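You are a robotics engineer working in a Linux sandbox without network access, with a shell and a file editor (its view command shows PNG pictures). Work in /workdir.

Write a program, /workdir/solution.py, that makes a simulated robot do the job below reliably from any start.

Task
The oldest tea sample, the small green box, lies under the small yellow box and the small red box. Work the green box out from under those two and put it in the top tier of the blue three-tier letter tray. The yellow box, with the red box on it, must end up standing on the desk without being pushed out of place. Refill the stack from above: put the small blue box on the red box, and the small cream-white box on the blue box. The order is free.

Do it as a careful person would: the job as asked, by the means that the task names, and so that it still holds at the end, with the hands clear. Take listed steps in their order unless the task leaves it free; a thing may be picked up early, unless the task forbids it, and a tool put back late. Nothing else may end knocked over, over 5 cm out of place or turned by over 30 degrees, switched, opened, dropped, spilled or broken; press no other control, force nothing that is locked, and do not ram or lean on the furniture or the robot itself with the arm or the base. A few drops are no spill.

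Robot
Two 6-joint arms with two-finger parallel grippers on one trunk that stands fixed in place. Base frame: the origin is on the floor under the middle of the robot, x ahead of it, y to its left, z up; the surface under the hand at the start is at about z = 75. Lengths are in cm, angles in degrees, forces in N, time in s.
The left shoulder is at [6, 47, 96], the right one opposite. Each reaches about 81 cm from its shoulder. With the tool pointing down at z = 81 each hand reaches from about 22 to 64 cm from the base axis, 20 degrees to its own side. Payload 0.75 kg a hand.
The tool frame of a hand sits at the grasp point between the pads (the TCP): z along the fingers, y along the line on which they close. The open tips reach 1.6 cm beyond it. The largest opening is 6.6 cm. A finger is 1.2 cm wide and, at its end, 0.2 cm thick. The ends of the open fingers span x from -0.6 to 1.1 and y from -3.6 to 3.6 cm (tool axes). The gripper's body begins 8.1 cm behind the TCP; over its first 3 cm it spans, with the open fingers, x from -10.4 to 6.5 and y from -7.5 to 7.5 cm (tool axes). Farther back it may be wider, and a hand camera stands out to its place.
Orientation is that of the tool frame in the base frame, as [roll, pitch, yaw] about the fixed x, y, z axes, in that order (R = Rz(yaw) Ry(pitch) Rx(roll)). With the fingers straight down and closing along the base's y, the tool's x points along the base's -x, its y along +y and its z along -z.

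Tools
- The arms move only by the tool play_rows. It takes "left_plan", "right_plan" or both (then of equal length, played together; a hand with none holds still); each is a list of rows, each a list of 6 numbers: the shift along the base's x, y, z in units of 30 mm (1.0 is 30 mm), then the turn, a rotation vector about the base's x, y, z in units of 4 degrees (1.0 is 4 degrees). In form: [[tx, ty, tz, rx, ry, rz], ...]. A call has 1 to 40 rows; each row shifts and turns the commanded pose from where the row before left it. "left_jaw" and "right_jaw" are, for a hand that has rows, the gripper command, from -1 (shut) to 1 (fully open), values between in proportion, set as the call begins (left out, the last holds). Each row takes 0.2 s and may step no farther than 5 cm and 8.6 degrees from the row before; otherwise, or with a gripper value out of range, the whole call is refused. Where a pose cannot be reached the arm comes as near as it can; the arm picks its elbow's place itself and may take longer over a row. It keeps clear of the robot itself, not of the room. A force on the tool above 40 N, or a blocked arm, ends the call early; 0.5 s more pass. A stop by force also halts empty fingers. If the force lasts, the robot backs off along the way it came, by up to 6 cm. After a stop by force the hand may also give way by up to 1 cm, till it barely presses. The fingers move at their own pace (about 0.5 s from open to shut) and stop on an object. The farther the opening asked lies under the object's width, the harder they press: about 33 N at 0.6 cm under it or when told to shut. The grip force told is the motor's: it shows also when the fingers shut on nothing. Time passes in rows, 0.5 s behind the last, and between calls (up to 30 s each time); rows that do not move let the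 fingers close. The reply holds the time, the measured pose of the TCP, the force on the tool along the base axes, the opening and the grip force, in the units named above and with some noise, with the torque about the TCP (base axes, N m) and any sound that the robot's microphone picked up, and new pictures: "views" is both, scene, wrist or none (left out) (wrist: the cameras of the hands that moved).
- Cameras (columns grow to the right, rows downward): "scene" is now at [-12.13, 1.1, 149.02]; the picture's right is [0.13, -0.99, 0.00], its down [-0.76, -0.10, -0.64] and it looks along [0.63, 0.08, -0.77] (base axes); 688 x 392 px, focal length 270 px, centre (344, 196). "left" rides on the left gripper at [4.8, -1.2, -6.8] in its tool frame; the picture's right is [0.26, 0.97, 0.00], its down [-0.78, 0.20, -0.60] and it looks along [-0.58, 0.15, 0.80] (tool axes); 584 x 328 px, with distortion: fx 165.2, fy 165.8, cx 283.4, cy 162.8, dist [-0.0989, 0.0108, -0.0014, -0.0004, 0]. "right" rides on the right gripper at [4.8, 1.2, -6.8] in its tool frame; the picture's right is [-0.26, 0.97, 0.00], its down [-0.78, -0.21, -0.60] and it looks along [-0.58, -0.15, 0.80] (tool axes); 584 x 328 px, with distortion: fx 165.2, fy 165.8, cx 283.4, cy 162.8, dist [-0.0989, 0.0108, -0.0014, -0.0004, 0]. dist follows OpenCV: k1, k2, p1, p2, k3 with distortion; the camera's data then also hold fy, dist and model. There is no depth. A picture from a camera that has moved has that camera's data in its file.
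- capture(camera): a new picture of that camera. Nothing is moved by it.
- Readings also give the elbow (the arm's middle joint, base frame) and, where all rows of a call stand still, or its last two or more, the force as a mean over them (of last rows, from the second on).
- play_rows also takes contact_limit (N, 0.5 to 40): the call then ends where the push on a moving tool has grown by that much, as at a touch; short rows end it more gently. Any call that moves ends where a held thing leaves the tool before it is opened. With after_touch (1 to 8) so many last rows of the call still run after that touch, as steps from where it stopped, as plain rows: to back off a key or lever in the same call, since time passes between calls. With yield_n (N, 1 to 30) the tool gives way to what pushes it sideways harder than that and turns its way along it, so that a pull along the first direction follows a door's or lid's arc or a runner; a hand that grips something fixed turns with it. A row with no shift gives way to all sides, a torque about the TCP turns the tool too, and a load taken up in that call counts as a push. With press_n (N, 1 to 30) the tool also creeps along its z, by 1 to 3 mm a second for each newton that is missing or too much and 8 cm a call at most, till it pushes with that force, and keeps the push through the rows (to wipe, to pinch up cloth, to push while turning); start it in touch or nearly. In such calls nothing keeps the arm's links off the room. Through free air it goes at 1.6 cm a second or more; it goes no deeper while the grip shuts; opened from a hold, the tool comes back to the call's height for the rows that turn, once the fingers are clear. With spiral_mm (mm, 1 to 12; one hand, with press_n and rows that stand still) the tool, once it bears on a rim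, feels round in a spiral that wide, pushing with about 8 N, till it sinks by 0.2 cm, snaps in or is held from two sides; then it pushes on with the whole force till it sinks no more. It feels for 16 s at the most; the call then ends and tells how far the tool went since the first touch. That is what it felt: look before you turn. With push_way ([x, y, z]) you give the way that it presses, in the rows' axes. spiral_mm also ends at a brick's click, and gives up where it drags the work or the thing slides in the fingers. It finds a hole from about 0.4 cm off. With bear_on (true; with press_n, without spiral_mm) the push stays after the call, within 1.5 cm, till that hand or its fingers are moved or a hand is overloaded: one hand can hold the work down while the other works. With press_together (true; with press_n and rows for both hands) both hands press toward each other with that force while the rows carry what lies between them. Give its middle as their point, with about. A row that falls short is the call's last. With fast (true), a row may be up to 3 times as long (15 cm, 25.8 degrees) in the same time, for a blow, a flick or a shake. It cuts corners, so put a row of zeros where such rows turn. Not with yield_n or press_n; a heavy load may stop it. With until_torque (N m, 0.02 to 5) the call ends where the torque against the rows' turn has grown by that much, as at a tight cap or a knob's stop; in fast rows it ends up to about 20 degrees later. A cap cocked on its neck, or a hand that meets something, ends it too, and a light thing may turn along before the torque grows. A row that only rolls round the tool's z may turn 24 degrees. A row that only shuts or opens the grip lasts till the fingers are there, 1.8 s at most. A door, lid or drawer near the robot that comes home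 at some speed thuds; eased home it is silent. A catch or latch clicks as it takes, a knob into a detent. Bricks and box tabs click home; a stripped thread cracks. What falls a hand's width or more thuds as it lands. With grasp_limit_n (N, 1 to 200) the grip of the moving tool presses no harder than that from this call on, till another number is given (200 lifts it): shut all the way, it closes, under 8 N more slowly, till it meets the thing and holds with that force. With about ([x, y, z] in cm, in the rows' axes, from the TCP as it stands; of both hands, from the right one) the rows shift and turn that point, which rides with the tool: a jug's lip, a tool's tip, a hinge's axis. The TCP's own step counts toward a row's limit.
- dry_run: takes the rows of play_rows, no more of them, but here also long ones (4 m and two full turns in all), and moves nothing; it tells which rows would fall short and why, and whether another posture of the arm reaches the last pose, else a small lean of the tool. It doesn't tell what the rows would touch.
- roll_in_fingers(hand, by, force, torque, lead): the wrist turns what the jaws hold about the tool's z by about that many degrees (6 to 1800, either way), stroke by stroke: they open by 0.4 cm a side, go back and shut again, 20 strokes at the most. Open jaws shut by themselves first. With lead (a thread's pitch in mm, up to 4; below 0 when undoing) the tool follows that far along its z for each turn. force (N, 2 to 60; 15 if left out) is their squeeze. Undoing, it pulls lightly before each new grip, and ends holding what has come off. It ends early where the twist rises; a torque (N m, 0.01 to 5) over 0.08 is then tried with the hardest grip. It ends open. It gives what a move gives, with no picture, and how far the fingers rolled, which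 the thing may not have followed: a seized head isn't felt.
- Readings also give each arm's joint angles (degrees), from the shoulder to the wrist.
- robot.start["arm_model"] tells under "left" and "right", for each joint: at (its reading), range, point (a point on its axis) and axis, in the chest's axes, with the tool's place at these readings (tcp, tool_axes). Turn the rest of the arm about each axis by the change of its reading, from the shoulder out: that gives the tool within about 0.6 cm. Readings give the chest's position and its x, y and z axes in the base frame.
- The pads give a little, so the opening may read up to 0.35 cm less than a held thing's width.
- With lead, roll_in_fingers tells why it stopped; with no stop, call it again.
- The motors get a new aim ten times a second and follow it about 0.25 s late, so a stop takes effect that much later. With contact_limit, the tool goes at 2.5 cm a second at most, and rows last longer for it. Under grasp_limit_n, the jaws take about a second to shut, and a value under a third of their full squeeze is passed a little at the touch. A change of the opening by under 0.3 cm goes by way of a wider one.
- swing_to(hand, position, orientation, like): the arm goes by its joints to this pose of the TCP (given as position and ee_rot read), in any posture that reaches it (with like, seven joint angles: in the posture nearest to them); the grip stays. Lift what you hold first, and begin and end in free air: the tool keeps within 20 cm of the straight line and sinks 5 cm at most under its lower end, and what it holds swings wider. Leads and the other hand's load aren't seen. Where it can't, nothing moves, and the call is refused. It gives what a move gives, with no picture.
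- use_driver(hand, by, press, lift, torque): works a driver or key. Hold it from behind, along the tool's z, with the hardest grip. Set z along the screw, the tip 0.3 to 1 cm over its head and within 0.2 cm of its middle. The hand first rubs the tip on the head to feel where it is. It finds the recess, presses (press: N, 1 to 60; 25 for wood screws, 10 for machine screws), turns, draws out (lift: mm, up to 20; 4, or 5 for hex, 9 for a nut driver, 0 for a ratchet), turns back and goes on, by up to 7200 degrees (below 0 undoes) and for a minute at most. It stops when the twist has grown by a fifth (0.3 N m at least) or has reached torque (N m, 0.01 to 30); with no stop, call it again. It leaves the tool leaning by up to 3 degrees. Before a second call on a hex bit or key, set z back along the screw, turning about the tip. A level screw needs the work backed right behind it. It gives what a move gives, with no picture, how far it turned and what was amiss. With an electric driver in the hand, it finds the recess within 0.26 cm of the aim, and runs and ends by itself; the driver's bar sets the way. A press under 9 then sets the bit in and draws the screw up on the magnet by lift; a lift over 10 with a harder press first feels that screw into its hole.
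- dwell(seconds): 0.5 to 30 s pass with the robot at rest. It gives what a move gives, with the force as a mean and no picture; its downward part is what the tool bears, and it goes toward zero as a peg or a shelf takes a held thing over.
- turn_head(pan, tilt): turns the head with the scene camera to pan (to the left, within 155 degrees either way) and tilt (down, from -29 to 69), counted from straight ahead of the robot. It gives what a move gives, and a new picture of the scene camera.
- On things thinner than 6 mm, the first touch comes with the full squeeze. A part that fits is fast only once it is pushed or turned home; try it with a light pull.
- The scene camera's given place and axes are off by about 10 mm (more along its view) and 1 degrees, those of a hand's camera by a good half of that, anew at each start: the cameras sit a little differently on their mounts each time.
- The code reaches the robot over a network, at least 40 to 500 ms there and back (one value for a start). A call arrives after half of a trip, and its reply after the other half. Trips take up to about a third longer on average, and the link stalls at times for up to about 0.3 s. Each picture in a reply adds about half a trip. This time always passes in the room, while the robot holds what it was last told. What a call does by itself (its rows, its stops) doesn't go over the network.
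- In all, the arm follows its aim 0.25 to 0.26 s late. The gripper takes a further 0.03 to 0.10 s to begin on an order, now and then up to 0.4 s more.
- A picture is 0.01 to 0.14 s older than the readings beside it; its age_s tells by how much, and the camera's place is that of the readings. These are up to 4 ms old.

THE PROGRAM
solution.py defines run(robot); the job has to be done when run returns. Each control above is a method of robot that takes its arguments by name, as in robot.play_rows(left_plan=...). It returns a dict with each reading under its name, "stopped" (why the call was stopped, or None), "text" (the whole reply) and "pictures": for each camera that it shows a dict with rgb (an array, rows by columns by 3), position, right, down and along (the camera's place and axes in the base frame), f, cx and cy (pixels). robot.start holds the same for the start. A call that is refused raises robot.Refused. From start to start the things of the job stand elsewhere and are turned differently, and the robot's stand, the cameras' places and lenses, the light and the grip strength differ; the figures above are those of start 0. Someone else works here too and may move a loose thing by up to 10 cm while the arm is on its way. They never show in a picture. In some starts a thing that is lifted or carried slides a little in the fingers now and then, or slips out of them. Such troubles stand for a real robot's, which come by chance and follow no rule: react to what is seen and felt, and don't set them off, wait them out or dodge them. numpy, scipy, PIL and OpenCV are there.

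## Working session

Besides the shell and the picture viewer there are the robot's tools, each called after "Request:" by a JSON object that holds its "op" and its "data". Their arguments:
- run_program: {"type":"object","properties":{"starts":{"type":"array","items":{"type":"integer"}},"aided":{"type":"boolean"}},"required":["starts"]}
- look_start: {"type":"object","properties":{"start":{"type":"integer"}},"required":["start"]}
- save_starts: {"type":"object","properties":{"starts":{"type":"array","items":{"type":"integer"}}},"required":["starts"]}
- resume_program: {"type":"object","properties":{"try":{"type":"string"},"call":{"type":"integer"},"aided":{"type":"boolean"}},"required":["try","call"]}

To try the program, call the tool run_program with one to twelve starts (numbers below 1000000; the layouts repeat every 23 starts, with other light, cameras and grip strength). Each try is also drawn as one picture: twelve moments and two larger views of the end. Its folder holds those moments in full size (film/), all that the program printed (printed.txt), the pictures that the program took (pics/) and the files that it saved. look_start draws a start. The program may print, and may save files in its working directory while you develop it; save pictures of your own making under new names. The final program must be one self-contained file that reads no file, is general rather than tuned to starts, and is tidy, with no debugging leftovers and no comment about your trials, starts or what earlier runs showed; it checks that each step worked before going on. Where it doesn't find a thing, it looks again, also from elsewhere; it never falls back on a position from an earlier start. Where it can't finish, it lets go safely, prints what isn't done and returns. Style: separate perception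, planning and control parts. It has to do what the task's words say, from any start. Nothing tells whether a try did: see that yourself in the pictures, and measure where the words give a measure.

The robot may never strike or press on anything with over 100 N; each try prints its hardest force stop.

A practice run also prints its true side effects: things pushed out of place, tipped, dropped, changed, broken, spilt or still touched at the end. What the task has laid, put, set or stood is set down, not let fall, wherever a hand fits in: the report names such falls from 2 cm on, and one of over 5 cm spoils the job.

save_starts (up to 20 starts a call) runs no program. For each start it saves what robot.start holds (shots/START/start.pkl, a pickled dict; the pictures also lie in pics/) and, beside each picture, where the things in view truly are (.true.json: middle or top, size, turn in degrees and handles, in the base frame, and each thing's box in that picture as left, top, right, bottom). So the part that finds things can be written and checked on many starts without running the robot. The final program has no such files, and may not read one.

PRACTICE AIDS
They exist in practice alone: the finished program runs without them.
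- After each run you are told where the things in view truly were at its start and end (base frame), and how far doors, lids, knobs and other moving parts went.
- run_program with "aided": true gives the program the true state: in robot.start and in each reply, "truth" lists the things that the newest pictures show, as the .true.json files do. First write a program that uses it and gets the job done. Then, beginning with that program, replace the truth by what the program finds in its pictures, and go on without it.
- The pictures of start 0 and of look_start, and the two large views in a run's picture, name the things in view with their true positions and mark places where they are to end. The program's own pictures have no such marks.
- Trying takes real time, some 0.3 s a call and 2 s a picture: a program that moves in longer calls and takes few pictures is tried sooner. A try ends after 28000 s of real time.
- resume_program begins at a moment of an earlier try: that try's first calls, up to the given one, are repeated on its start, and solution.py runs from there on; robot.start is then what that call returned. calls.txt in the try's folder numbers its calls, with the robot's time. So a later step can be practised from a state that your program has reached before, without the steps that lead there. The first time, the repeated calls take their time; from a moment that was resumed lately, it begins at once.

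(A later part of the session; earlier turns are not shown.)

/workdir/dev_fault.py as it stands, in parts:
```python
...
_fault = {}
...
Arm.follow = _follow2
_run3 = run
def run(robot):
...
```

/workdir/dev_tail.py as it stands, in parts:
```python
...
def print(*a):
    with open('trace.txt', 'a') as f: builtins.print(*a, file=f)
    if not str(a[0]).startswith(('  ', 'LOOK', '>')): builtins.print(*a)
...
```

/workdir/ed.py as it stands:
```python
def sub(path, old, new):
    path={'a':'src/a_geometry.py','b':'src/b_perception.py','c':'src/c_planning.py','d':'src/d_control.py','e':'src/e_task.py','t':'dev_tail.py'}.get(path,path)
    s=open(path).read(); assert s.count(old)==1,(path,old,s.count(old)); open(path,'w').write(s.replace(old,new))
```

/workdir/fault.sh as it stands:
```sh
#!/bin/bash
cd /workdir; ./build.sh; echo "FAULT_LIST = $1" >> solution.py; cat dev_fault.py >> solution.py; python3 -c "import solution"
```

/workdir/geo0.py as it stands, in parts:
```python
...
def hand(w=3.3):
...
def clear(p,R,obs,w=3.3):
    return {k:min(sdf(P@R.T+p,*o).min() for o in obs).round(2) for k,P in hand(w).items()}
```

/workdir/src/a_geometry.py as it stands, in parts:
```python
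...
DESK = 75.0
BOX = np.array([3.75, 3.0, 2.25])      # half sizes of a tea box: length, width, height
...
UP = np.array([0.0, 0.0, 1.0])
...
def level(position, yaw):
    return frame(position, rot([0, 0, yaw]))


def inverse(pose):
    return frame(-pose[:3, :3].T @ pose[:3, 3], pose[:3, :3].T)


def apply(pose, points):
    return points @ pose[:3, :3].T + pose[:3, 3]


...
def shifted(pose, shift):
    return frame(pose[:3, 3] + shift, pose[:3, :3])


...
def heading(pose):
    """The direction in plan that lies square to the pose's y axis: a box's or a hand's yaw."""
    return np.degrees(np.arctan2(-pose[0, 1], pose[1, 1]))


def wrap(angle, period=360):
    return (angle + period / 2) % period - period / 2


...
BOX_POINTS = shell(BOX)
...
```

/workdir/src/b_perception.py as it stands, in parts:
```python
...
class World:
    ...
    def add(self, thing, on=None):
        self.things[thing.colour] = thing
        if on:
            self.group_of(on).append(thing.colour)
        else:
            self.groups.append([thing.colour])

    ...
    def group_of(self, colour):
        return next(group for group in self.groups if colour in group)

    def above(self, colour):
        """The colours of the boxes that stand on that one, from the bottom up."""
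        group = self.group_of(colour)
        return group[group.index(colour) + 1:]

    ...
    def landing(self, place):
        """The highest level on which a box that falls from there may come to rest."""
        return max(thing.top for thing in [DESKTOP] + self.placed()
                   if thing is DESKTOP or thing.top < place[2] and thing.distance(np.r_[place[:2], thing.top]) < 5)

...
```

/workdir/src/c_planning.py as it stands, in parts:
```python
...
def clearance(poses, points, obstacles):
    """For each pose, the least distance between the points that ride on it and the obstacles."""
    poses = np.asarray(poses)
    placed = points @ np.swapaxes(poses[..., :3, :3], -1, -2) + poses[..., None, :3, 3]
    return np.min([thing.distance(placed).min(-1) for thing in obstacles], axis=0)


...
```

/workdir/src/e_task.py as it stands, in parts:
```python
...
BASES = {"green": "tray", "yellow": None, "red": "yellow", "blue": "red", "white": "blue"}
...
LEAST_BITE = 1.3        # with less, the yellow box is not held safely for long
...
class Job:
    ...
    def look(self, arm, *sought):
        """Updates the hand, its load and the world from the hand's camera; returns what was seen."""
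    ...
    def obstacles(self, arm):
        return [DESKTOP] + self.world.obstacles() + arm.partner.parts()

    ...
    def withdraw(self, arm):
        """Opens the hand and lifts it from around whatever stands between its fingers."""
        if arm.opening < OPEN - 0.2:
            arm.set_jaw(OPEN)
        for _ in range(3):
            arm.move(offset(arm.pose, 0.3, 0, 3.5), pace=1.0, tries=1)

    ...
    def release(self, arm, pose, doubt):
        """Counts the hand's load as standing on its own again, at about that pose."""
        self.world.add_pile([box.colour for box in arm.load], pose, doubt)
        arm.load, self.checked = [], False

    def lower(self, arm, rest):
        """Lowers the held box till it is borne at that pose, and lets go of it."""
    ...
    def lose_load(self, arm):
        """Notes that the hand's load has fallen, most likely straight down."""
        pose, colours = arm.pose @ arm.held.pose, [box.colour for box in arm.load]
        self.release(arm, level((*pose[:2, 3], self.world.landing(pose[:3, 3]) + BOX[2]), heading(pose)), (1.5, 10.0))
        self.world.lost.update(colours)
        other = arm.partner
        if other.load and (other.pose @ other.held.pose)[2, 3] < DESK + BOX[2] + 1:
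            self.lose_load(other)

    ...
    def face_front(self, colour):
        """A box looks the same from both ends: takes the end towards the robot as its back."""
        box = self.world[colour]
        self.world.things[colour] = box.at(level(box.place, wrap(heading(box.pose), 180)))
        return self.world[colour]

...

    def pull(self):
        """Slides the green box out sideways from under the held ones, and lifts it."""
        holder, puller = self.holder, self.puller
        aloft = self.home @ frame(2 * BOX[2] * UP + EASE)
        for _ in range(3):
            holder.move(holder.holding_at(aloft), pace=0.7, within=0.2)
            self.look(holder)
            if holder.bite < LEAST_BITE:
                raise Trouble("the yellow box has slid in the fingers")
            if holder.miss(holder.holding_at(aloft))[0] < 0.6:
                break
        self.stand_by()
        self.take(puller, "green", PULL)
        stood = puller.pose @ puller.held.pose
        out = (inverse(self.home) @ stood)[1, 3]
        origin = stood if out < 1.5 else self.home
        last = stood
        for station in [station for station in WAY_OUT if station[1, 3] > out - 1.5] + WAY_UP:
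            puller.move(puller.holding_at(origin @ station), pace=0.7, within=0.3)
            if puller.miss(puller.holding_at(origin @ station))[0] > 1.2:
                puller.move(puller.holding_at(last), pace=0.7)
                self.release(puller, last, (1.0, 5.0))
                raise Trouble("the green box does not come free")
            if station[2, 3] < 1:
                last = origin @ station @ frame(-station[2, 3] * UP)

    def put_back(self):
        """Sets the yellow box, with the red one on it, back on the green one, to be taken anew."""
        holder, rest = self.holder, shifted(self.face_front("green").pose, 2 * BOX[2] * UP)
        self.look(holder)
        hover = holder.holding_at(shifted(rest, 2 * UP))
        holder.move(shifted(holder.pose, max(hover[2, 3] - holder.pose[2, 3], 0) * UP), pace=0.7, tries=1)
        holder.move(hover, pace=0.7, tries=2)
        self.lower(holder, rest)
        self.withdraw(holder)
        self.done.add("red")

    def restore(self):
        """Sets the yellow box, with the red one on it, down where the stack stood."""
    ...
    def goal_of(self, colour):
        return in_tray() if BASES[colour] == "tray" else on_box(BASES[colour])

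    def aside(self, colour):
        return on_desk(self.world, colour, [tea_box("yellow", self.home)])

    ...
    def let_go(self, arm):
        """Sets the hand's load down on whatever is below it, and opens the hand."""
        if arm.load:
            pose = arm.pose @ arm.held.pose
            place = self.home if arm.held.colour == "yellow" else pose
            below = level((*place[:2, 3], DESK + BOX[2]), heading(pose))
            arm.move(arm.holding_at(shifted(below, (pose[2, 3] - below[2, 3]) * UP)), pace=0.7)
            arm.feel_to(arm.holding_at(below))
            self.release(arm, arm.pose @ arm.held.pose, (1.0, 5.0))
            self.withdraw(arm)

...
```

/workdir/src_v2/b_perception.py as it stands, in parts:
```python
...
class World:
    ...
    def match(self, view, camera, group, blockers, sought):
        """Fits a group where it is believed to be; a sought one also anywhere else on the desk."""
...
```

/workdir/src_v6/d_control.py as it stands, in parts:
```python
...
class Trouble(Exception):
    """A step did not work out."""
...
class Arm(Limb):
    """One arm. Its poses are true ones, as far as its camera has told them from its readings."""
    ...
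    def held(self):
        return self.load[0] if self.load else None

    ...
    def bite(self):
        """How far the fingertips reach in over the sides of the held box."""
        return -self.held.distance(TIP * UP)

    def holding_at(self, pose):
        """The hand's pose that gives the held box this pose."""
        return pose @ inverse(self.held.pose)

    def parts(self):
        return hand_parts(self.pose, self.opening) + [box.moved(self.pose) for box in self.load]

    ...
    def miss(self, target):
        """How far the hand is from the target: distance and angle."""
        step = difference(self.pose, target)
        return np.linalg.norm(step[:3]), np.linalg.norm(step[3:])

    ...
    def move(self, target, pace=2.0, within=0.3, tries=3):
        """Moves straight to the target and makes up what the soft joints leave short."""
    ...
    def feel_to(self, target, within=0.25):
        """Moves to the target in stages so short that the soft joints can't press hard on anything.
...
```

```bash
cd /workdir && cat > /tmp/e7.py <<'EOF'
import sys; sys.path.insert(0,'/workdir')
from ed import sub
sub('e','''            if puller.load or clearance([self.home], BOX_POINTS, [world["green"]])[0] > 0.5:
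                return self.restore
''','''            if puller.load or self.lies_clear(world["green"]):
                return self.restore
''')
sub('e','''        for colour in BASES:
            if colour not in self.done:
                pile = [colour] + world.above(colour)
                if "yellow" in pile and set(world.above("yellow")) <= {"red"} & self.done:
                    return self.ease
                if len(pile) > 1:
                    return partial(self.transfer, pile[-1], self.aside(pile[-1]))
                return partial(self.transfer, colour, self.goal_of(colour))
        return None if self.checked else self.check
''','''        waiting = [colour for colour in BASES if colour not in self.done]
        if not waiting:
            return None if self.checked else self.check
        if world.group_of("green") == ["green"]:
            waiting.sort(key="green".__eq__)    # it is taken up more easily once the desk is clear
        pile = [waiting[0]] + world.above(waiting[0])
        if "yellow" in pile and set(world.above("yellow")) <= {"red"} & self.done:
            return self.ease
        return partial(self.transfer, pile[-1], self.aside(pile[-1]) if pile[1:] else self.goal_of(pile[0]))
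''')
sub('e','''    def check(self):''','''    def lies_clear(self, green):
        """Whether the green box lies off the stack's place, and off its way out from there."""
        off = inverse(self.home) @ green.pose
        on_its_way = abs(off[0, 3]) < 2.5 and 0 < off[1, 3] < 11.5 and abs(wrap(heading(off) - 15, 180)) < 30
        return not on_its_way and clearance([self.home], BOX_POINTS, [green])[0] > 0.5

    def check(self):''')
sub('e','''key="green".__eq__)    #''','''key=lambda colour: colour == "green")      #''')
sub('t',"'stands_right', ","'stands_right', 'lies_clear', ")
EOF
python3 /tmp/e7.py; grep -n -B8 -A42 -m1 'FAULT' runs/021_start75/trace.txt | cut -c1-200
```

```text
52-  #41 t89 r n8 to (29.74 13.65 79.42 az14.1 t50.7) miss [-0.3   0.06 -0.19] [ 0.3 -0.   0.3] F[ -3. -14.   6.] w5.84  
53-  #42 t90 r n1 to (29.74 13.65 79.42 az14.1 t50.7) miss [0.05 0.19 0.12] [0.2 0.  0.4] F[ -4. -22.   4.] w5.84  
54-  #43 t93 r n7 to (29.47 14.01 83.87 az17.1 t50.7) miss [ 0.11  0.11 -0.07] [-0.4  0.1 -0.5] F[ 3. 20. -8.] w5.84  
55-  #44 t97 r n15 to (21.33 15.49 89.08 az22.1 t50.7) miss [ 0.22 -0.02 -0.31] [-0.2  0.2 -0.1] F[ 1.  4. -7.] w5.84  
56-  #45 t99 r n1 to (21.33 15.49 89.08 az22.1 t50.7) miss [0.   0.06 0.23] [0.3 0.1 0. ] F[ 1. 23. -6.] w5.84  
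57-> restore
58-   held yellow [ 0.04  0.   -0.02  0.06  0.37  0.03]
59-LOOK 10 #46 [-0.04  0.04  0.02 -0.06 -0.06  0.01] tray[s0.89 n15 65.6 3.0 -1] blue[s1.00 n34 36.7 -8.9 14] cpu 0.3
60:FAULT drop yellow at [35.25  6.45 82.47]
61-FAULT recaught
62-  #51 t109 l n8 to (32.73 6.23 81.98 az0.6 t-8.2) miss [ 1.18 -0.08  2.17] [-2.1 -1.6  0.3] F[ 16. -14.  10.] w5.84  
63-  #52 t111 l n4 to (32.73 6.23 81.98 az0.6 t-8.2) miss [ 0.44 -0.52  1.85] [-1.9 -1.4 -0.1] F[ 0.  9. 14.] w5.84  
64-> lower left 
65-  #53 t113 l n3 to (33.03 5.88 82.54 az0.6 t-7.3) miss [-0.12 -0.51  1.26] [-1.  -0.7 -0.1] F[ 5. -1. 12.] w5.84  
66-  #54 t114 l n3 to (33.03 5.88 82.54 az0.6 t-7.3) miss [-0.08 -0.67  1.24] [-1.5 -0.8 -0.1] F[ 1.  0. 10.] w5.84  
67-  #55 t116 l n1 to (33.18 5.70 83.82 az0.5 t-6.8) miss [-0.23 -0.51  0.04] [-0.9 -0.3 -0.1] F[-11.  12.   2.] w5.84  
68-  #56 t117 l n1 to (33.18 5.70 83.82 az0.5 t-6.8) miss [0.12 0.02 0.11] [ 0.   0.2 -0.2] F[-12.  15.   2.] w5.84  
69-> TROUBLE lower the yellow box did not touch down where it should
70-the yellow box did not touch down where it should
71-> restore
72-   held yellow None
73-LOOK 11 #57 [ 0.18  0.09  0.11  0.05  0.59 -0.19] tray[s0.89 n29 65.2 2.7 0] blue[s1.00 n11 36.8 -8.9 15] white[s0.84 n9 26.0 -13.8 36] cpu 0.5
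74-  #58 t122 l n5 to (32.88 6.00 86.78 az0.6 t-8.2) miss [ 0.24  0.15 -0.22] [ 0.2  0.1 -0.3] F[-0.  1. -9.] w5.84  
75-  #59 t123 l n1 to (32.88 6.00 86.78 az0.6 t-8.2) miss [ 0.01  0.11 -0.25] [0.4 0.1 0.2] F[ 12. -16.  -5.] w5.84  
76-> lower left 
77-  #60 t125 l n3 to (32.88 6.00 84.78 az0.6 t-8.2) miss [-0.16  0.22 -0.04] [0.4 0.  0.4] F[ 3. -3.  6.] w5.84  
78-  #61 t126 l n1 to (32.88 6.00 84.78 az0.6 t-8.2) miss [-0.05 -0.17  0.1 ] [-0.4 -0.2 -0. ] F[-12.  17.   0.] w5.84  
79-  #62 t128 l n4 to (32.88 6.00 83.38 az0.6 t-8.2) miss [-0.12 -0.08  0.44] [-0.5 -0.2 -0.2] F[ 3. -5. 10.] w5.84  
80-  #64 jaw l 6.6 -> w6.60 moved [ 0.04  0.02  0.01  0.2  -0.2  -0.13] F[-1.  2. -0.] 0.0
81-> withdraw left
82-  #65 t134 l n4 to (32.49 5.96 87.31 az0.4 t-8.0) miss [-0.04  0.39 -1.1 ] [ 1.1  1.  -0.1] F[-0.  1. -9.] w6.60  
83-  #66 t136 l n4 to (32.15 6.35 89.71 az0.3 t-8.9) miss [ 0.05  0.07 -0.17] [ 0.4  0.3 -0.1] F[-0.  1. -9.] w6.60  
84-  #67 t138 l n4 to (31.90 6.42 93.04 az0.2 t-9.2) miss [ 0.04 -0.03 -0.2 ] [ 0.2 -0.   0.1] F[ 0.  1. -9.] w6.60  
85-> inspect left yellow
86-  #68 t140 l n5 to (31.91 12.39 92.84 az0.3 t-9.2) miss [-0.21 -0.07  0.28] [0.2 0.1 0.4] F[ 2. -3.  6.] w6.60  
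87-LOOK 12 #69 [ 0.07  0.02  0.03 -0.04  0.18  0.04] tray[s0.95 n40 65.2 2.9 1] blue[s1.00 n14 36.8 -8.9 14] white[s0.86 n23 26.0 -13.9 37] cpu 0.8
88-  #70 t145 l n7 to (28.97 0.38 92.84 az0.3 t-9.2) miss [ 0.26  0.12 -0.33] [-0.1 -0.4  0.1] F[-12.  23.  -4.] w6.60  
89-LOOK 13 #71 [-0.03 -0.08  0.01  0.15 -0.19  0.12] tray[s0.96 n66 65.1 2.8 1] white[s0.95 n33 26.0 -13.8 37] cpu 1.0
90-  #72 t150 l n8 to (31.89 16.39 95.84 az0.3 t-9.2) miss [-0.26 -0.32  0.32] [-0.3  0.7 -0.2] F[ 12. -15.   1.] w6.60  
91-LOOK 14 #73 [-0.1   0.36  0.44  0.   -0.49 -0.16] tray[s0.86 n41 65.5 2.8 -2] blue[s1.00 n31 37.0 -9.0 14] white[s0.93 n26 26.0 -13.9 37] yellow[s0.75 n14 32.5 6.1 0] cpu 1.0
92-   singly ('yellow', array([32.54,  6.06]), 0) ('red', array([32.42,  6.04]), 0)
93-> deliver right
94-> put right 
95-  #74 t156 l n8 to (32.00 31.00 107.00 az-0.0 t0.0) miss [ 0.11 -0.05  0.34] [-0.4 -0.2 -0.1] F[12. -9.  5.] w6.60  
96-  #75 t161 r n16 to (45.45 -8.75 110.64 az38.0 t50.7) miss [-0.01  0.4   0.1 ] [0.1 1.4 0.2] F[3. 3. 5.] w5.84  
97-   held green [-0.03 -0.03 -0.11 -0.62  0.89 -0.06]
98-LOOK 15 #76 [ 0.06  0.25  1.04  3.58 -1.06 -0.16] tray[s0.97 n181 65.4 2.5 -0] cpu 0.2
99-  #77 t166 r n6 to (54.45 -6.81 110.51 az19.1 t51.5) miss [ 0.2  -0.2   0.51] [ 0.  -0.7 -0.4] F[11. 11.  6.] w5.84  
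100-   held green [ 0.03 -0.   -0.02 -0.51  0.01 -0.53]
101-LOOK 16 #78 [-0.   -0.11 -0.38 -0.8   0.77  0.33] tray[s1.00 n45 65.4 2.6 -1] cpu 0.2
102-  #79 t169 r n3 to (59.10 -4.93 107.52 az17.7 t51.6) miss [-0.19  0.19 -0.03] [ 0.5 -0.5  0.5] F[-17. -17.  -7.] w5.84  
```

```bash
cd /workdir && cat > t_slides.py <<'EOF'
import glob,re,sys,numpy as np
n=0
for f in sorted(glob.glob('runs/%s/trace.txt'%(sys.argv[1] if len(sys.argv)>1 else '*'))):
    T=open(f).read()
    if 'FAULT' in T: continue
    n+=1; out=[]; step=''
    for l in T.splitlines():
        if l.startswith('> ') and 'TROUBLE' not in l: step=l.split()[1]
        m=re.match(r'\s+held (\w+) (None|\[(.*)\])',l)
        if m:
            if m[2]=='None': out.append(f'{m[1]}:{step}:None')
            else:
                d=np.array(m[3].split(),float)
                if np.linalg.norm(d[:3])>0.45 or abs(d[4])>6: out.append('%s:%s:(%.1f %.1f p%.0f)'%(m[1],step,d[0],d[2],d[4]))
    if out: print(f[5:-10],*out)
print(n)
EOF
python3 t_slides.py
```

```text
012_start2 white:put:(0.2 -0.6 p-11) white:put:(-0.1 0.6 p11)
013_start24 green:put:(0.0 0.5 p3)
013_start28 white:put:(0.3 -0.5 p-12) white:put:(-0.1 0.9 p12)
013_start32 blue:put:(-0.1 0.7 p0) blue:put:(-0.0 0.5 p2) white:put:(0.1 0.2 p9)
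013_start34 blue:put:(0.2 0.3 p7)
014_start24 yellow:restore:(-0.5 0.1 p-11)
014_start29 yellow:restore:(-0.1 0.1 p-7)
014_start36 green:put:(0.3 0.3 p6) white:put:(0.3 0.1 p-12)
015_start38 white:put:(0.3 0.6 p-1)
016_start43 green:put:(0.3 0.1 p12)
016_start44 yellow:pull:None yellow:pull:None yellow:restore:None yellow:restore:None yellow:restore:(-0.7 1.0 p-2)
017_start43 blue:put:(0.2 0.6 p0)
017_start44 white:put:(0.1 0.4 p2)
017_start51 green:put:(2.4 0.3 p-22) green:put:(-0.5 -2.5 p18) green:put:(-1.7 -1.8 p8) green:put:None green:put:None green:put:None green:put:None green:put:None green:put:None green:put:(-0.3 -1.0 p-6) green:put:None green:put:None green:put:(3.0 1.7 p-2) green:put:(-1.1 -1.5 p-4) green:put:(0.5 0.5 p-3)
018_start49 yellow:pull:(-0.1 1.5 p3) yellow:pull:(-0.1 0.5 p1) white:put:(0.1 -0.4 p-39) white:put:(0.6 1.5 p82) white:put:(0.5 -0.2 p-20) white:put:(-0.1 0.7 p19)
018_start51 blue:put:(0.0 0.4 p8) white:put:(0.2 0.5 p1)
019_start53 blue:put:(0.7 1.2 p-6)
019_start57 yellow:pull:(-0.2 0.7 p1) blue:put:(0.7 0.7 p-2)
019_start60 green:put:(0.3 0.4 p8)
019_start63 green:put:(0.4 0.3 p12)
019_start66 green:put:(0.1 0.3 p6) blue:put:(0.1 0.5 p-8) white:put:(0.3 1.4 p3)
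54
```

```bash
cd /workdir && cat > /tmp/e8.py <<'EOF'
import sys; sys.path.insert(0,'/workdir')
from ed import sub
sub('e','''        for _ in range(3):
            holder.move(holder.holding_at(aloft), pace=0.7, within=0.2)
            self.look(holder)
            if holder.bite < LEAST_BITE:
                raise Trouble("the yellow box has slid in the fingers")
            if holder.miss(holder.holding_at(aloft))[0] < 0.6:
                break
''','''        for _ in range(4):
            self.look(holder)
            if holder.bite < LEAST_BITE and (squarely or holder.bite < 0.5):
                raise Trouble("the yellow box has slid in the fingers")
            if holder.miss(holder.holding_at(aloft))[0] < 0.6:
                break
            holder.move(holder.holding_at(aloft), pace=0.7, within=0.2)
'''.replace(" and (squarely or holder.bite < 0.5)",""))
EOF
python3 /tmp/e8.py; grep -n -A14 "def restore" src/e_task.py; grep -n -A32 "def next_step" src/e_task.py
```

```text
325:    def restore(self):
326-        """Sets the yellow box, with the red one on it, down where the stack stood."""
327-        holder = self.holder
328-        self.look(holder)
329-        holder.error = self.home_error
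330-        hover = holder.holding_at(shifted(self.home, 3 * UP))
331-        if holder.miss(hover)[0] > 6:
332-            self.travel(holder, hover)
333-        holder.move(hover, pace=0.7, tries=2)
334-        self.lower(holder, self.home)
335-        self.withdraw(holder)
336-        self.inspect(holder, "yellow")
337-
338-    def shove(self, colour, lane=()):
339-        """Slides a box over the desk with the fingertips on its top."""
433:    def next_step(self):
434-        """What is to be done next, going by what is known now; None when all is done."""
435-        world, holder, puller = self.world, self.holder, self.puller
436-        for arm in self.arms:
437-            if not arm.calibrated:
438-                return partial(self.calibrate, arm)
439-            if not arm.load and arm.opening < OPEN - 0.2:
440-                return partial(self.withdraw, arm)
441-            if arm.twisted:
442-                return partial(self.untwist, arm)
443-        if holder.load and holder.held.colour == "yellow":
444-            if "green" in world.lost:
445-                return partial(self.search, ["green"])
446-            if puller.load or self.lies_clear(world["green"]):
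447-                return self.restore
448-            squarely = np.linalg.norm(world["green"].place - self.home[:3, 3]) < 1.5
449-            return self.put_back if holder.bite < LEAST_BITE and squarely else self.pull
450-        for arm in self.arms:
451-            if arm.load:
452-                return partial(self.deliver, arm)
453-        if world.lost:
454-            return partial(self.search, world.things if self.home is None else world.lost)
455-        world.regroup()
456-        waiting = [colour for colour in BASES if colour not in self.done]
457-        if not waiting:
458-            return None if self.checked else self.check
459-        if world.group_of("green") == ["green"]:
460-            waiting.sort(key=lambda colour: colour == "green")      # it is taken up more easily once the desk is clear
461-        pile = [waiting[0]] + world.above(waiting[0])
462-        if "yellow" in pile and set(world.above("yellow")) <= {"red"} & self.done:
463-            return self.ease
464-        return partial(self.transfer, pile[-1], self.aside(pile[-1]) if pile[1:] else self.goal_of(pile[0]))
465-
```

```bash
cd /workdir && cat > /tmp/e9.py <<'EOF'
import sys; sys.path.insert(0,'/workdir')
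from ed import sub
sub('e','''            self.look(holder)
            if holder.bite < LEAST_BITE:
                raise Trouble("the yellow box has slid in the fingers")
            if holder.miss''','''            self.mind_hold()
            if holder.miss''')
s=open('/workdir/src/e_task.py').read()
a=s.index('    def put_back('); b=s.index('    def restore(')
s=s[:a]+s[b:]
s=s.replace('''    def pull(self):''','''    def refuge(self):
        """Where the held yellow box can be set down at once: on the desk below it, else on the green box."""
        below = self.holder.load_at(DESK)
        if clearance([below], BOX_POINTS, self.world.obstacles())[0] > 0.5:
            return below
        if not self.puller.load and np.linalg.norm(self.world["green"].place - self.home[:3, 3]) < 1.5:
            return shifted(self.face_front("green").pose, 2 * BOX[2] * UP)
        return None

    def mind_hold(self):
        """Looks at the held yellow box. If it has slid in the fingers, it is set down to be taken anew."""
        holder = self.holder
        self.look(holder)
        if holder.bite < LEAST_BITE and (rest := self.refuge()) is not None:
            hover = holder.holding_at(shifted(rest, 2 * UP))
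            holder.move(shifted(holder.pose, max(hover[2, 3] - holder.pose[2, 3], 0) * UP), pace=0.7, tries=1)
            holder.move(hover, pace=0.7, tries=2)
            self.lower(holder, rest)
            self.withdraw(holder)
            self.done.add("red")
            raise Trouble("the yellow box slid in the fingers")

    def pull(self):''')
open('/workdir/src/e_task.py','w').write(s)
sub('e','''        self.look(holder)
        holder.error = self.home_error''','''        self.mind_hold()
        holder.error = self.home_error''')
sub('e','''            if puller.load or self.lies_clear(world["green"]):
                return self.restore
            squarely = np.linalg.norm(world["green"].place - self.home[:3, 3]) < 1.5
            return self.put_back if holder.bite < LEAST_BITE and squarely else self.pull
''','''            return self.restore if puller.load or self.lies_clear(world["green"]) else self.pull
''')
sub('d','''    def parts(self):''','''    def load_at(self, height):
        """The pose in which the held box would stand on that level, straight below the hand."""
        pose = self.pose @ self.held.pose
        return level((*pose[:2, 3], height + BOX[2]), heading(pose))

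    def parts(self):''')
sub('e','''        pose, colours = arm.pose @ arm.held.pose, [box.colour for box in arm.load]
        self.release(arm, level((*pose[:2, 3], self.world.landing(pose[:3, 3]) + BOX[2]), heading(pose)), (1.5, 10.0))
''','''        colours = [box.colour for box in arm.load]
        self.release(arm, arm.load_at(self.world.landing(apply(arm.pose, arm.held.place))), (1.5, 10.0))
''')
sub('e','''(other.pose @ other.held.pose)[2, 3] < DESK''','''apply(other.pose, other.held.place)[2] < DESK''')
sub('e','''            pose = arm.pose @ arm.held.pose
            place = self.home if arm.held.colour == "yellow" else pose
            below = level((*place[:2, 3], DESK + BOX[2]), heading(pose))
            arm.move(arm.holding_at(shifted(below, (pose[2, 3] - below[2, 3]) * UP)), pace=0.7)
            arm.feel_to(arm.holding_at(below))
''','''            below = arm.holding_at(self.home if arm.held.colour == "yellow" else arm.load_at(DESK))
            arm.move(shifted(below, (arm.pose[2, 3] - below[2, 3]) * UP), pace=0.7)
            arm.feel_to(below)
''')
sub('t',"'stands_right', ","'stands_right', 'refuge', 'mind_hold', ")
sub('dev_fault.py','''_run3 = run''','''_refit3 = refit_load
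def refit_load(view, mount, boxes):
    import inspect as _i
    out = _refit3(view, mount, boxes)
    if _fault and _fault['colour'] == 'bite' and _fault['phase'] in [f.function for f in _i.stack(0)]:
        if _fault['skip'] > 0: _fault['skip'] -= 1
        else: _fault.clear(); _low[0] = True; print('FAULT low bite')
    return out
_low = [False]
_bite = Arm.bite.fget
def _bite2(self):
    low, _low[0] = _low[0], False
    return 0.5 if low else _bite(self)
Arm.bite = property(_bite2)
_run3 = run''')
EOF
python3 /tmp/e9.py; ./fault.sh "[('green','travel',4,0),('green','travel',4,0),('bite','restore',0,0),('bite','restore',0,0),('bite','pull',0,1),('green','pull',6,1),('green','pull',10,0),('blue','travel',20,0)]"
```

```text
(no output)
```

Request:
{"op": "run_program", "data": {"starts": [64,73,67,69,76,77,79,80,81,82,83,84]}}

```text
start 64: the program ran to its end; ended at 582 s after 247 calls; force stops 0; side effects: none; picture: runs/022_start64/film.png
truly, at the start (base frame, cm): tea sample box middle [32.0, 5.8, 77.2], turned -90.0 degrees; out-tray stack upper tier top [65.0, 2.5, 97.0], turned -90.0 degrees; tea sample box middle [43.9, -5.2, 77.2], turned 90.0 degrees; tea sample box middle [32.0, 5.8, 86.2], turned -90.0 degrees; tea sample box middle [23.9, -13.6, 77.2], turned -21.0 degrees; tea sample box middle [32.0, 5.8, 81.7], turned -90.0 degrees; tied bundle of flat boxes middle [42.5, 36.0, 82.5], turned -86.0 degrees; flat gift box middle [43.4, 34.6, 77.8], turned -94.0 degrees; flat gift box middle [42.4, 35.3, 76.2], turned -90.0 degrees; flat gift box middle [43.4, 36.1, 77.0], turned -87.0 degrees; flat gift box middle [42.5, 35.6, 75.4], turned -90.0 degrees
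truly, at the end (base frame, cm): tea sample box middle [59.9, 10.3, 99.2], turned 61.0 degrees; out-tray stack upper tier top [65.0, 2.5, 97.0], turned -90.0 degrees; tea sample box middle [31.4, 5.7, 86.2], turned 89.0 degrees; tea sample box middle [32.1, 5.7, 81.7], turned -91.0 degrees; tea sample box middle [31.4, 5.6, 90.7], turned 90.0 degrees; tied bundle of flat boxes middle [42.5, 36.0, 82.5], turned -86.0 degrees; flat gift box middle [43.4, 34.6, 77.8], turned -94.0 degrees; flat gift box middle [43.4, 36.1, 77.0], turned -87.0 degrees; flat gift box middle [42.4, 35.3, 76.2], turned -90.0 degrees; flat gift box middle [42.5, 35.6, 75.4], turned -90.0 degrees; tea sample box middle [32.1, 5.6, 77.2], turned -90.0 degrees
truly, parts that move: accounts monitor screen turns from -4 (shut) to 18 (open) degrees: -0 at the start, -0 to -0 on the way, -0 at the end
FAULT low bite
the yellow box slid in the fingers
pair [-0.06 -0.15] [-0.03 -0.16]
the blue box is not seen where it was

start 73: the program ran to its end; ended at 978 s after 357 calls; force stops 0; side effects: sample f1 tipped; sample f1 was dropped, not set down; picture: runs/022_start73/film.png
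truly, at the start (base frame, cm): tea sample box middle [32.0, 5.8, 77.2], turned -90.0 degrees; out-tray stack upper tier top [65.0, 2.5, 97.0], turned -90.0 degrees; tea sample box middle [46.4, -11.2, 77.2], turned 45.0 degrees; tea sample box middle [32.0, 5.8, 86.2], turned -90.0 degrees; tea sample box middle [31.6, -10.1, 77.2], turned -176.0 degrees; tea sample box middle [32.0, 5.8, 81.7], turned -90.0 degrees; tied bundle of flat boxes middle [42.5, 36.0, 82.5], turned -86.0 degrees; flat gift box middle [43.4, 34.6, 77.8], turned -94.0 degrees; flat gift box middle [42.4, 35.3, 76.2], turned -90.0 degrees; flat gift box middle [43.4, 36.1, 77.0], turned -87.0 degrees; flat gift box middle [42.5, 35.6, 75.4], turned -90.0 degrees
truly, at the end (base frame, cm): tea sample box middle [25.1, 12.1, 78.0], turned -36.0 degrees; out-tray stack upper tier top [65.0, 2.5, 97.0], turned -90.0 degrees; tea sample box middle [33.1, 6.0, 86.2], turned 94.0 degrees; tea sample box middle [32.0, 5.9, 81.7], turned -88.0 degrees; tea sample box middle [33.1, 6.0, 90.7], turned 92.0 degrees; tied bundle of flat boxes middle [42.5, 36.0, 82.5], turned -86.0 degrees; flat gift box middle [43.4, 34.6, 77.8], turned -94.0 degrees; flat gift box middle [43.4, 36.1, 77.0], turned -87.0 degrees; flat gift box middle [42.4, 35.3, 76.2], turned -90.0 degrees; flat gift box middle [42.5, 35.6, 75.4], turned -90.0 degrees; tea sample box middle [32.1, 5.6, 77.2], turned -88.0 degrees
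pair [-0.01 -0.11] [-0.   -0.14]
FAULT drop green at [32.34  8.22 97.72]
the green box slipped out of the right hand
the blue box is not seen where it was
the green box is not seen where it was
the green box is not seen where it was
the green box is not seen where it was
the green box is not seen where it was
the fingers did not get round the green box
the green box is not seen where it was
the green box is not seen where it was
the green box is not seen where it was
the green box is not seen where it was
the green box is not seen where it was
the green box is not seen where it was
the green box is not seen where it was
Not done: the green box does not stand on the tray.

start 67: the program ran to its end; ended at 390 s after 181 calls; force stops 0; side effects: none; picture: runs/022_start67/film.png
truly, at the start (base frame, cm): tea sample box middle [32.0, 0.8, 77.2], turned -90.0 degrees; out-tray stack upper tier top [65.0, -2.5, 97.0], turned -90.0 degrees; tea sample box middle [38.6, -18.5, 77.2], turned 29.0 degrees; tea sample box middle [32.0, 0.8, 86.2], turned -90.0 degrees; tea sample box middle [28.6, -10.5, 77.2], turned -85.0 degrees; tea sample box middle [32.0, 0.8, 81.7], turned -90.0 degrees; tied bundle of flat boxes middle [42.5, 31.0, 82.5], turned -86.0 degrees; red ledger middle [65.0, -2.0, 87.4], turned -90.0 degrees; flat gift box middle [43.4, 29.6, 77.8], turned -94.0 degrees; out-tray stack middle [65.0, -2.5, 88.3], turned -90.0 degrees; flat gift box middle [42.4, 30.3, 76.2], turned -90.0 degrees; flat gift box middle [43.4, 31.1, 77.0], turned -87.0 degrees
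truly, at the end (base frame, cm): tea sample box middle [61.8, -9.0, 99.2], turned -90.0 degrees; out-tray stack upper tier top [65.0, -2.5, 97.0], turned -90.0 degrees; tea sample box middle [32.0, 0.9, 86.2], turned 91.0 degrees; tea sample box middle [32.0, 0.8, 81.7], turned -89.0 degrees; tea sample box middle [31.9, 0.8, 90.7], turned -89.0 degrees; tied bundle of flat boxes middle [42.5, 31.0, 82.5], turned -86.0 degrees; flat gift box middle [43.4, 29.6, 77.8], turned -94.0 degrees; flat gift box middle [43.4, 31.1, 77.0], turned -87.0 degrees; flat gift box middle [42.4, 30.3, 76.2], turned -90.0 degrees; flat gift box middle [42.5, 30.6, 75.4], turned -90.0 degrees; tea sample box middle [32.0, 0.7, 77.2], turned -89.0 degrees
FAULT low bite
the yellow box slid in the fingers
pair [ 0.04 -0.12] [ 0.04 -0.12]
the blue box is not seen where it was

start 69: the program ran to its end; ended at 332 s after 141 calls; force stops 0; side effects: none; picture: runs/022_start69/film.png
truly, at the start (base frame, cm): tea sample box middle [32.0, 5.8, 77.2], turned -90.0 degrees; out-tray stack upper tier top [65.0, 2.5, 97.0], turned -90.0 degrees; tea sample box middle [37.3, -4.8, 77.2], turned 126.0 degrees; tea sample box middle [32.0, 5.8, 86.2], turned -90.0 degrees; tea sample box middle [38.6, -14.8, 77.2], turned 103.0 degrees; tea sample box middle [32.0, 5.8, 81.7], turned -90.0 degrees; tied bundle of flat boxes middle [42.5, 36.0, 82.5], turned -86.0 degrees; red ledger middle [65.0, 3.0, 87.4], turned -90.0 degrees; flat gift box middle [43.4, 34.5, 77.8], turned -94.0 degrees; out-tray stack middle [65.0, 2.5, 88.3], turned -90.0 degrees
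truly, at the end (base frame, cm): tea sample box middle [61.3, -4.5, 99.2], turned -71.0 degrees; out-tray stack upper tier top [65.0, 2.5, 97.0], turned -90.0 degrees; tea sample box middle [32.1, 5.9, 86.2], turned 90.0 degrees; tea sample box middle [32.1, 6.0, 81.7], turned -91.0 degrees; tea sample box middle [32.1, 5.9, 90.7], turned 90.0 degrees; tied bundle of flat boxes middle [42.5, 36.0, 82.5], turned -86.0 degrees; flat gift box middle [43.4, 34.5, 77.8], turned -94.0 degrees; flat gift box middle [43.4, 36.1, 77.0], turned -87.0 degrees; flat gift box middle [42.4, 35.3, 76.2], turned -90.0 degrees; flat gift box middle [42.5, 35.6, 75.4], turned -90.0 degrees; tea sample box middle [32.0, 5.9, 77.2], turned -90.0 degrees
pair [-0.08  0.12] [-0.06  0.1 ]

start 76: the program ran to its end; ended at 476 s after 200 calls; force stops 0; side effects: none; picture: runs/022_start76/film.png
truly, at the start (base frame, cm): tea sample box middle [32.0, 5.8, 77.2], turned -90.0 degrees; out-tray stack upper tier top [65.0, 2.5, 97.0], turned -90.0 degrees; tea sample box middle [44.0, 0.0, 77.2], turned 0.0 degrees; tea sample box middle [32.0, 5.8, 86.2], turned -90.0 degrees; tea sample box middle [23.3, -7.6, 77.2], turned 137.0 degrees; tea sample box middle [32.0, 5.8, 81.7], turned -90.0 degrees; tied bundle of flat boxes middle [42.5, 36.0, 82.5], turned -86.0 degrees; flat gift box middle [43.4, 34.5, 77.8], turned -94.0 degrees; flat gift box middle [42.4, 35.3, 76.2], turned -90.0 degrees
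truly, at the end (base frame, cm): tea sample box middle [60.3, 10.9, 99.2], turned -94.0 degrees; out-tray stack upper tier top [65.0, 2.5, 97.0], turned -90.0 degrees; tea sample box middle [32.0, 5.5, 86.2], turned 92.0 degrees; tea sample box middle [32.2, 5.5, 81.7], turned -89.0 degrees; tea sample box middle [31.8, 5.3, 90.7], turned -88.0 degrees; tied bundle of flat boxes middle [42.5, 36.0, 82.5], turned -86.0 degrees; flat gift box middle [43.4, 34.5, 77.8], turned -94.0 degrees; flat gift box middle [43.4, 36.1, 77.0], turned -87.0 degrees; flat gift box middle [42.4, 35.3, 76.2], turned -90.0 degrees; flat gift box middle [42.5, 35.6, 75.4], turned -90.0 degrees; tea sample box middle [32.1, 5.6, 77.2], turned -89.0 degrees
truly, parts that move: accounts monitor screen turns from -4 (shut) to 18 (open) degrees: -0 at the start, -0 to -0 on the way, -0 at the end
pair [ 0.2  -0.05] [ 0.18 -0.06]
FAULT drop green at [ 48.71  -8.17 112.19]
the green box slipped out of the right hand

start 77: the program ran to its end; ended at 424 s after 172 calls; force stops 0; side effects: none; picture: runs/022_start77/film.png
truly, at the start (base frame, cm): tea sample box middle [32.0, 5.8, 77.2], turned -90.0 degrees; out-tray stack upper tier top [65.0, 2.5, 97.0], turned -90.0 degrees; tea sample box middle [35.7, -14.1, 77.2], turned -44.0 degrees; tea sample box middle [32.0, 5.8, 86.2], turned -90.0 degrees; tea sample box middle [23.9, -8.8, 77.2], turned -39.0 degrees; tea sample box middle [32.0, 5.8, 81.7], turned -90.0 degrees; tied bundle of flat boxes middle [42.5, 36.0, 82.5], turned -86.0 degrees; flat gift box middle [43.4, 34.5, 77.8], turned -94.0 degrees; flat gift box middle [42.4, 35.3, 76.2], turned -90.0 degrees; out-tray stack middle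 [65.0, 2.5, 88.3], turned -90.0 degrees; flat gift box middle [43.4, 36.1, 77.0], turned -87.0 degrees; red ledger middle [65.0, 3.0, 87.4], turned -90.0 degrees
truly, at the end (base frame, cm): tea sample box middle [61.5, -3.9, 99.2], turned -51.0 degrees; out-tray stack upper tier top [65.0, 2.5, 97.0], turned -90.0 degrees; tea sample box middle [31.7, 6.0, 86.2], turned -91.0 degrees; tea sample box middle [31.9, 5.8, 81.7], turned -91.0 degrees; tea sample box middle [31.6, 5.9, 90.7], turned 90.0 degrees; tied bundle of flat boxes middle [42.5, 36.0, 82.5], turned -86.0 degrees; flat gift box middle [43.4, 34.5, 77.8], turned -94.0 degrees; flat gift box middle [43.4, 36.1, 77.0], turned -87.0 degrees; flat gift box middle [42.4, 35.3, 76.2], turned -90.0 degrees; flat gift box middle [42.5, 35.6, 75.4], turned -90.0 degrees; tea sample box middle [31.9, 5.7, 77.2], turned -90.0 degrees
FAULT low bite
the yellow box slid in the fingers
pair [-0.08 -0.04] [-0.08 -0.04]

start 79: the program ran to its end; ended at 238 s after 100 calls; force stops 0; side effects: sample f1 tipped; sample a2 was pushed out of place; picture: runs/022_start79/film.png
truly, at the start (base frame, cm): tea sample box middle [32.0, 5.8, 77.2], turned -90.0 degrees; out-tray stack upper tier top [65.0, 2.5, 97.0], turned -90.0 degrees; tea sample box middle [40.6, -8.9, 77.2], turned -169.0 degrees; tea sample box middle [32.0, 5.8, 86.2], turned -90.0 degrees; tea sample box middle [23.5, -5.8, 77.2], turned 156.0 degrees; tea sample box middle [32.0, 5.8, 81.7], turned -90.0 degrees; tied bundle of flat boxes middle [42.5, 36.0, 82.5], turned -86.0 degrees; flat gift box middle [43.4, 34.6, 77.8], turned -94.0 degrees; flat gift box middle [42.4, 35.3, 76.2], turned -90.0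 degrees; flat gift box middle [43.4, 36.1, 77.0], turned -87.0 degrees; out-tray stack middle [65.0, 2.5, 88.3], turned -90.0 degrees; red ledger middle [65.0, 3.0, 87.4], turned -90.0 degrees; flat gift box middle [42.5, 35.6, 75.4], turned -90.0 degrees
truly, at the end (base frame, cm): tea sample box middle [49.8, -5.9, 78.7], turned -75.0 degrees; out-tray stack upper tier top [65.0, 2.5, 97.0], turned -90.0 degrees; tea sample box middle [40.7, -8.8, 77.2], turned -169.0 degrees; tea sample box middle [36.2, 5.6, 81.7], turned -90.0 degrees; tea sample box middle [23.5, -5.8, 77.2], turned 156.0 degrees; tied bundle of flat boxes middle [42.5, 36.0, 82.5], turned -86.0 degrees; flat gift box middle [43.4, 34.6, 77.8], turned -94.0 degrees; flat gift box middle [43.4, 36.1, 77.0], turned -87.0 degrees; flat gift box middle [42.4, 35.3, 76.2], turned -90.0 degrees; flat gift box middle [42.5, 35.6, 75.4], turned -90.0 degrees; tea sample box middle [36.2, 5.6, 77.2], turned -90.0 degrees
the right camera does not show its fingertips clearly
FAULT low bite
the yellow box slid in the fingers
the right hand can't set the green box down there
the right hand can't set the green box down there
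the right hand can't set the green box down there
the right hand can't set the green box down there
the right hand can't set the green box down there
the right hand can't set the green box down there
the right hand can't set the green box down there
the right hand can't set the green box down there
the right hand can't set the green box down there
the right hand can't set the green box down there
the right hand can't set the green box down there
the right hand can't set the green box down there
Not done: the green box does not stand on the tray.
Not done: the yellow box does not stand on the desk.
Not done: the blue box does not stand on the red.
Not done: the white box does not stand on the blue.

start 80: the program ran to its end; ended at 455 s after 194 calls; force stops 0; side effects: none; picture: runs/022_start80/film.png
truly, at the start (base frame, cm): tea sample box middle [32.0, 5.8, 77.2], turned -90.0 degrees; out-tray stack upper tier top [65.0, 2.5, 97.0], turned -90.0 degrees; tea sample box middle [50.0, -18.1, 77.3], turned 72.0 degrees; tea sample box middle [32.0, 5.8, 86.2], turned -90.0 degrees; tea sample box middle [38.0, -3.6, 77.2], turned -22.0 degrees; tea sample box middle [32.0, 5.8, 81.7], turned -90.0 degrees; red ledger middle [65.0, 3.0, 87.4], turned -90.0 degrees; tied bundle of flat boxes middle [42.5, 36.0, 82.5], turned -86.0 degrees; out-tray stack middle [65.0, 2.5, 88.3], turned -90.0 degrees
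truly, at the end (base frame, cm): tea sample box middle [61.8, -3.7, 99.2], turned -61.0 degrees; out-tray stack upper tier top [65.0, 2.5, 97.0], turned -90.0 degrees; tea sample box middle [31.8, 5.8, 86.2], turned 90.0 degrees; tea sample box middle [32.0, 5.9, 81.7], turned -91.0 degrees; tea sample box middle [31.9, 5.8, 90.7], turned -92.0 degrees; tied bundle of flat boxes middle [42.5, 36.0, 82.5], turned -86.0 degrees; flat gift box middle [43.4, 34.6, 77.8], turned -94.0 degrees; flat gift box middle [43.4, 36.1, 77.0], turned -87.0 degrees; flat gift box middle [42.4, 35.3, 76.2], turned -90.0 degrees; flat gift box middle [42.5, 35.6, 75.4], turned -90.0 degrees; tea sample box middle [31.9, 5.8, 77.2], turned -91.0 degrees
FAULT low bite
the yellow box slid in the fingers
pair [-0.15 -0.02] [-0.12  0.  ]

start 81: the program ran to its end; ended at 641 s after 229 calls; force stops 0; side effects: none; picture: runs/022_start81/film.png
truly, at the start (base frame, cm): tea sample box middle [32.0, 0.8, 77.2], turned -90.0 degrees; out-tray stack upper tier top [65.0, -2.5, 97.0], turned -90.0 degrees; tea sample box middle [41.6, -9.3, 77.2], turned -47.0 degrees; tea sample box middle [32.0, 0.8, 86.2], turned -90.0 degrees; tea sample box middle [24.3, -15.9, 77.2], turned 163.0 degrees; tea sample box middle [32.0, 0.8, 81.7], turned -90.0 degrees; tied bundle of flat boxes middle [42.5, 31.0, 82.5], turned -86.0 degrees; flat gift box middle [43.4, 29.5, 77.8], turned -94.0 degrees; flat gift box middle [42.4, 30.3, 76.2], turned -90.0 degrees; flat gift box middle [43.4, 31.1, 77.0], turned -87.0 degrees; flat gift box middle [42.5, 30.6, 75.4], turned -90.0 degrees; red ledger middle [65.0, -2.0, 87.4], turned -90.0 degrees; out-tray stack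 middle [65.0, -2.5, 88.3], turned -90.0 degrees
truly, at the end (base frame, cm): tea sample box middle [60.1, -9.2, 99.2], turned -82.0 degrees; out-tray stack upper tier top [65.0, -2.5, 97.0], turned -90.0 degrees; tea sample box middle [32.0, 1.1, 86.2], turned 90.0 degrees; tea sample box middle [32.0, 1.2, 81.7], turned -90.0 degrees; tea sample box middle [32.2, 1.1, 90.7], turned -88.0 degrees; tied bundle of flat boxes middle [42.5, 31.0, 82.5], turned -86.0 degrees; flat gift box middle [43.4, 29.5, 77.8], turned -94.0 degrees; flat gift box middle [43.4, 31.1, 77.0], turned -87.0 degrees; flat gift box middle [42.4, 30.3, 76.2], turned -90.0 degrees; flat gift box middle [42.5, 30.6, 75.4], turned -90.0 degrees; tea sample box middle [32.0, 1.1, 77.2], turned -91.0 degrees
FAULT drop green at [28.97 10.09 83.52]
the green box slipped out of the right hand
pair [-0.16 -0.02] [-0.24  0.02]
the blue box is not seen where it was

start 82: the program ran to its end; ended at 340 s after 158 calls; force stops 1, the hardest at 40 N; side effects: none; picture: runs/022_start82/film.png
truly, at the start (base frame, cm): tea sample box middle [32.0, 5.8, 77.2], turned -90.0 degrees; out-tray stack upper tier top [65.0, 2.5, 97.0], turned -90.0 degrees; tea sample box middle [38.7, -10.8, 77.2], turned -142.0 degrees; tea sample box middle [32.0, 5.8, 86.2], turned -90.0 degrees; tea sample box middle [23.1, -17.8, 77.3], turned 47.0 degrees; tea sample box middle [32.0, 5.8, 81.7], turned -90.0 degrees; tied bundle of flat boxes middle [42.5, 36.0, 82.5], turned -86.0 degrees; flat gift box middle [43.4, 34.6, 77.8], turned -94.0 degrees; red ledger middle [65.0, 3.0, 87.4], turned -90.0 degrees
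truly, at the end (base frame, cm): tea sample box middle [61.2, -4.5, 99.2], turned -61.0 degrees; out-tray stack upper tier top [65.0, 2.5, 97.0], turned -90.0 degrees; tea sample box middle [32.2, 5.6, 86.2], turned 91.0 degrees; tea sample box middle [32.1, 5.5, 81.7], turned -89.0 degrees; tea sample box middle [32.1, 5.5, 90.7], turned -89.0 degrees; tied bundle of flat boxes middle [42.5, 36.0, 82.5], turned -86.0 degrees; flat gift box middle [43.4, 34.6, 77.8], turned -94.0 degrees; flat gift box middle [43.4, 36.1, 77.0], turned -87.0 degrees; flat gift box middle [42.4, 35.3, 76.2], turned -90.0 degrees; flat gift box middle [42.5, 35.6, 75.4], turned -90.0 degrees; tea sample box middle [32.1, 5.5, 77.2], turned -89.0 degrees
FAULT drop green at [32.19 10.28 77.42]
FAULT recaught
pair [-0.04 -0.33] [-0.05 -0.33]

start 83: the program ran to its end; ended at 436 s after 184 calls; force stops 0; side effects: none; picture: runs/022_start83/film.png
truly, at the start (base frame, cm): tea sample box middle [32.0, 5.8, 77.2], turned -90.0 degrees; out-tray stack upper tier top [65.0, 2.5, 97.0], turned -90.0 degrees; tea sample box middle [41.2, -13.4, 77.2], turned -99.0 degrees; tea sample box middle [32.0, 5.8, 86.2], turned -90.0 degrees; tea sample box middle [23.2, -13.4, 77.2], turned 121.0 degrees; tea sample box middle [32.0, 5.8, 81.7], turned -90.0 degrees; tied bundle of flat boxes middle [42.5, 36.0, 82.5], turned -86.0 degrees; red ledger middle [65.0, 3.0, 87.4], turned -90.0 degrees; out-tray stack middle [65.0, 2.5, 88.3], turned -90.0 degrees
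truly, at the end (base frame, cm): tea sample box middle [60.5, -3.7, 99.2], turned -49.0 degrees; out-tray stack upper tier top [65.0, 2.5, 97.0], turned -90.0 degrees; tea sample box middle [31.9, 5.6, 86.2], turned -90.0 degrees; tea sample box middle [32.0, 5.5, 81.7], turned -90.0 degrees; tea sample box middle [31.9, 5.6, 90.7], turned -92.0 degrees; tied bundle of flat boxes middle [42.5, 36.0, 82.5], turned -86.0 degrees; flat gift box middle [43.4, 34.5, 77.8], turned -94.0 degrees; flat gift box middle [43.4, 36.1, 77.0], turned -87.0 degrees; flat gift box middle [42.4, 35.3, 76.2], turned -90.0 degrees; flat gift box middle [42.5, 35.6, 75.4], turned -90.0 degrees; tea sample box middle [31.9, 5.5, 77.2], turned -90.0 degrees
FAULT drop green at [31.92 14.34 77.82]
FAULT recaught
pair [ 0.17 -0.11] [ 0.14 -0.1 ]
the place for the white box is not seen where it was

start 84: the program ran to its end; ended at 359 s after 168 calls; force stops 0; side effects: none; picture: runs/022_start84/film.png
truly, at the start (base frame, cm): tea sample box middle [32.0, 5.8, 77.2], turned -90.0 degrees; out-tray stack upper tier top [65.0, 2.5, 97.0], turned -90.0 degrees; tea sample box middle [42.2, -5.7, 77.2], turned 171.0 degrees; tea sample box middle [32.0, 5.8, 86.2], turned -90.0 degrees; tea sample box middle [25.8, -13.1, 77.2], turned 36.0 degrees; tea sample box middle [32.0, 5.8, 81.7], turned -90.0 degrees; tied bundle of flat boxes middle [42.5, 36.0, 82.5], turned -86.0 degrees; flat gift box middle [43.4, 34.6, 77.8], turned -94.0 degrees
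truly, at the end (base frame, cm): tea sample box middle [60.9, -3.1, 99.2], turned -49.0 degrees; out-tray stack upper tier top [65.0, 2.5, 97.0], turned -90.0 degrees; tea sample box middle [32.1, 5.7, 86.2], turned 89.0 degrees; tea sample box middle [31.9, 5.9, 81.7], turned -91.0 degrees; tea sample box middle [32.1, 5.7, 90.7], turned -93.0 degrees; tied bundle of flat boxes middle [42.5, 36.0, 82.5], turned -86.0 degrees; flat gift box middle [43.4, 34.6, 77.8], turned -94.0 degrees; flat gift box middle [43.4, 36.1, 77.0], turned -87.0 degrees; flat gift box middle [42.4, 35.3, 76.2], turned -90.0 degrees; flat gift box middle [42.5, 35.6, 75.4], turned -90.0 degrees; tea sample box middle [31.8, 5.9, 77.2], turned -91.0 degrees
FAULT low bite
the yellow box slid in the fingers
pair [-0.16  0.01] [-0.1   0.05]
```

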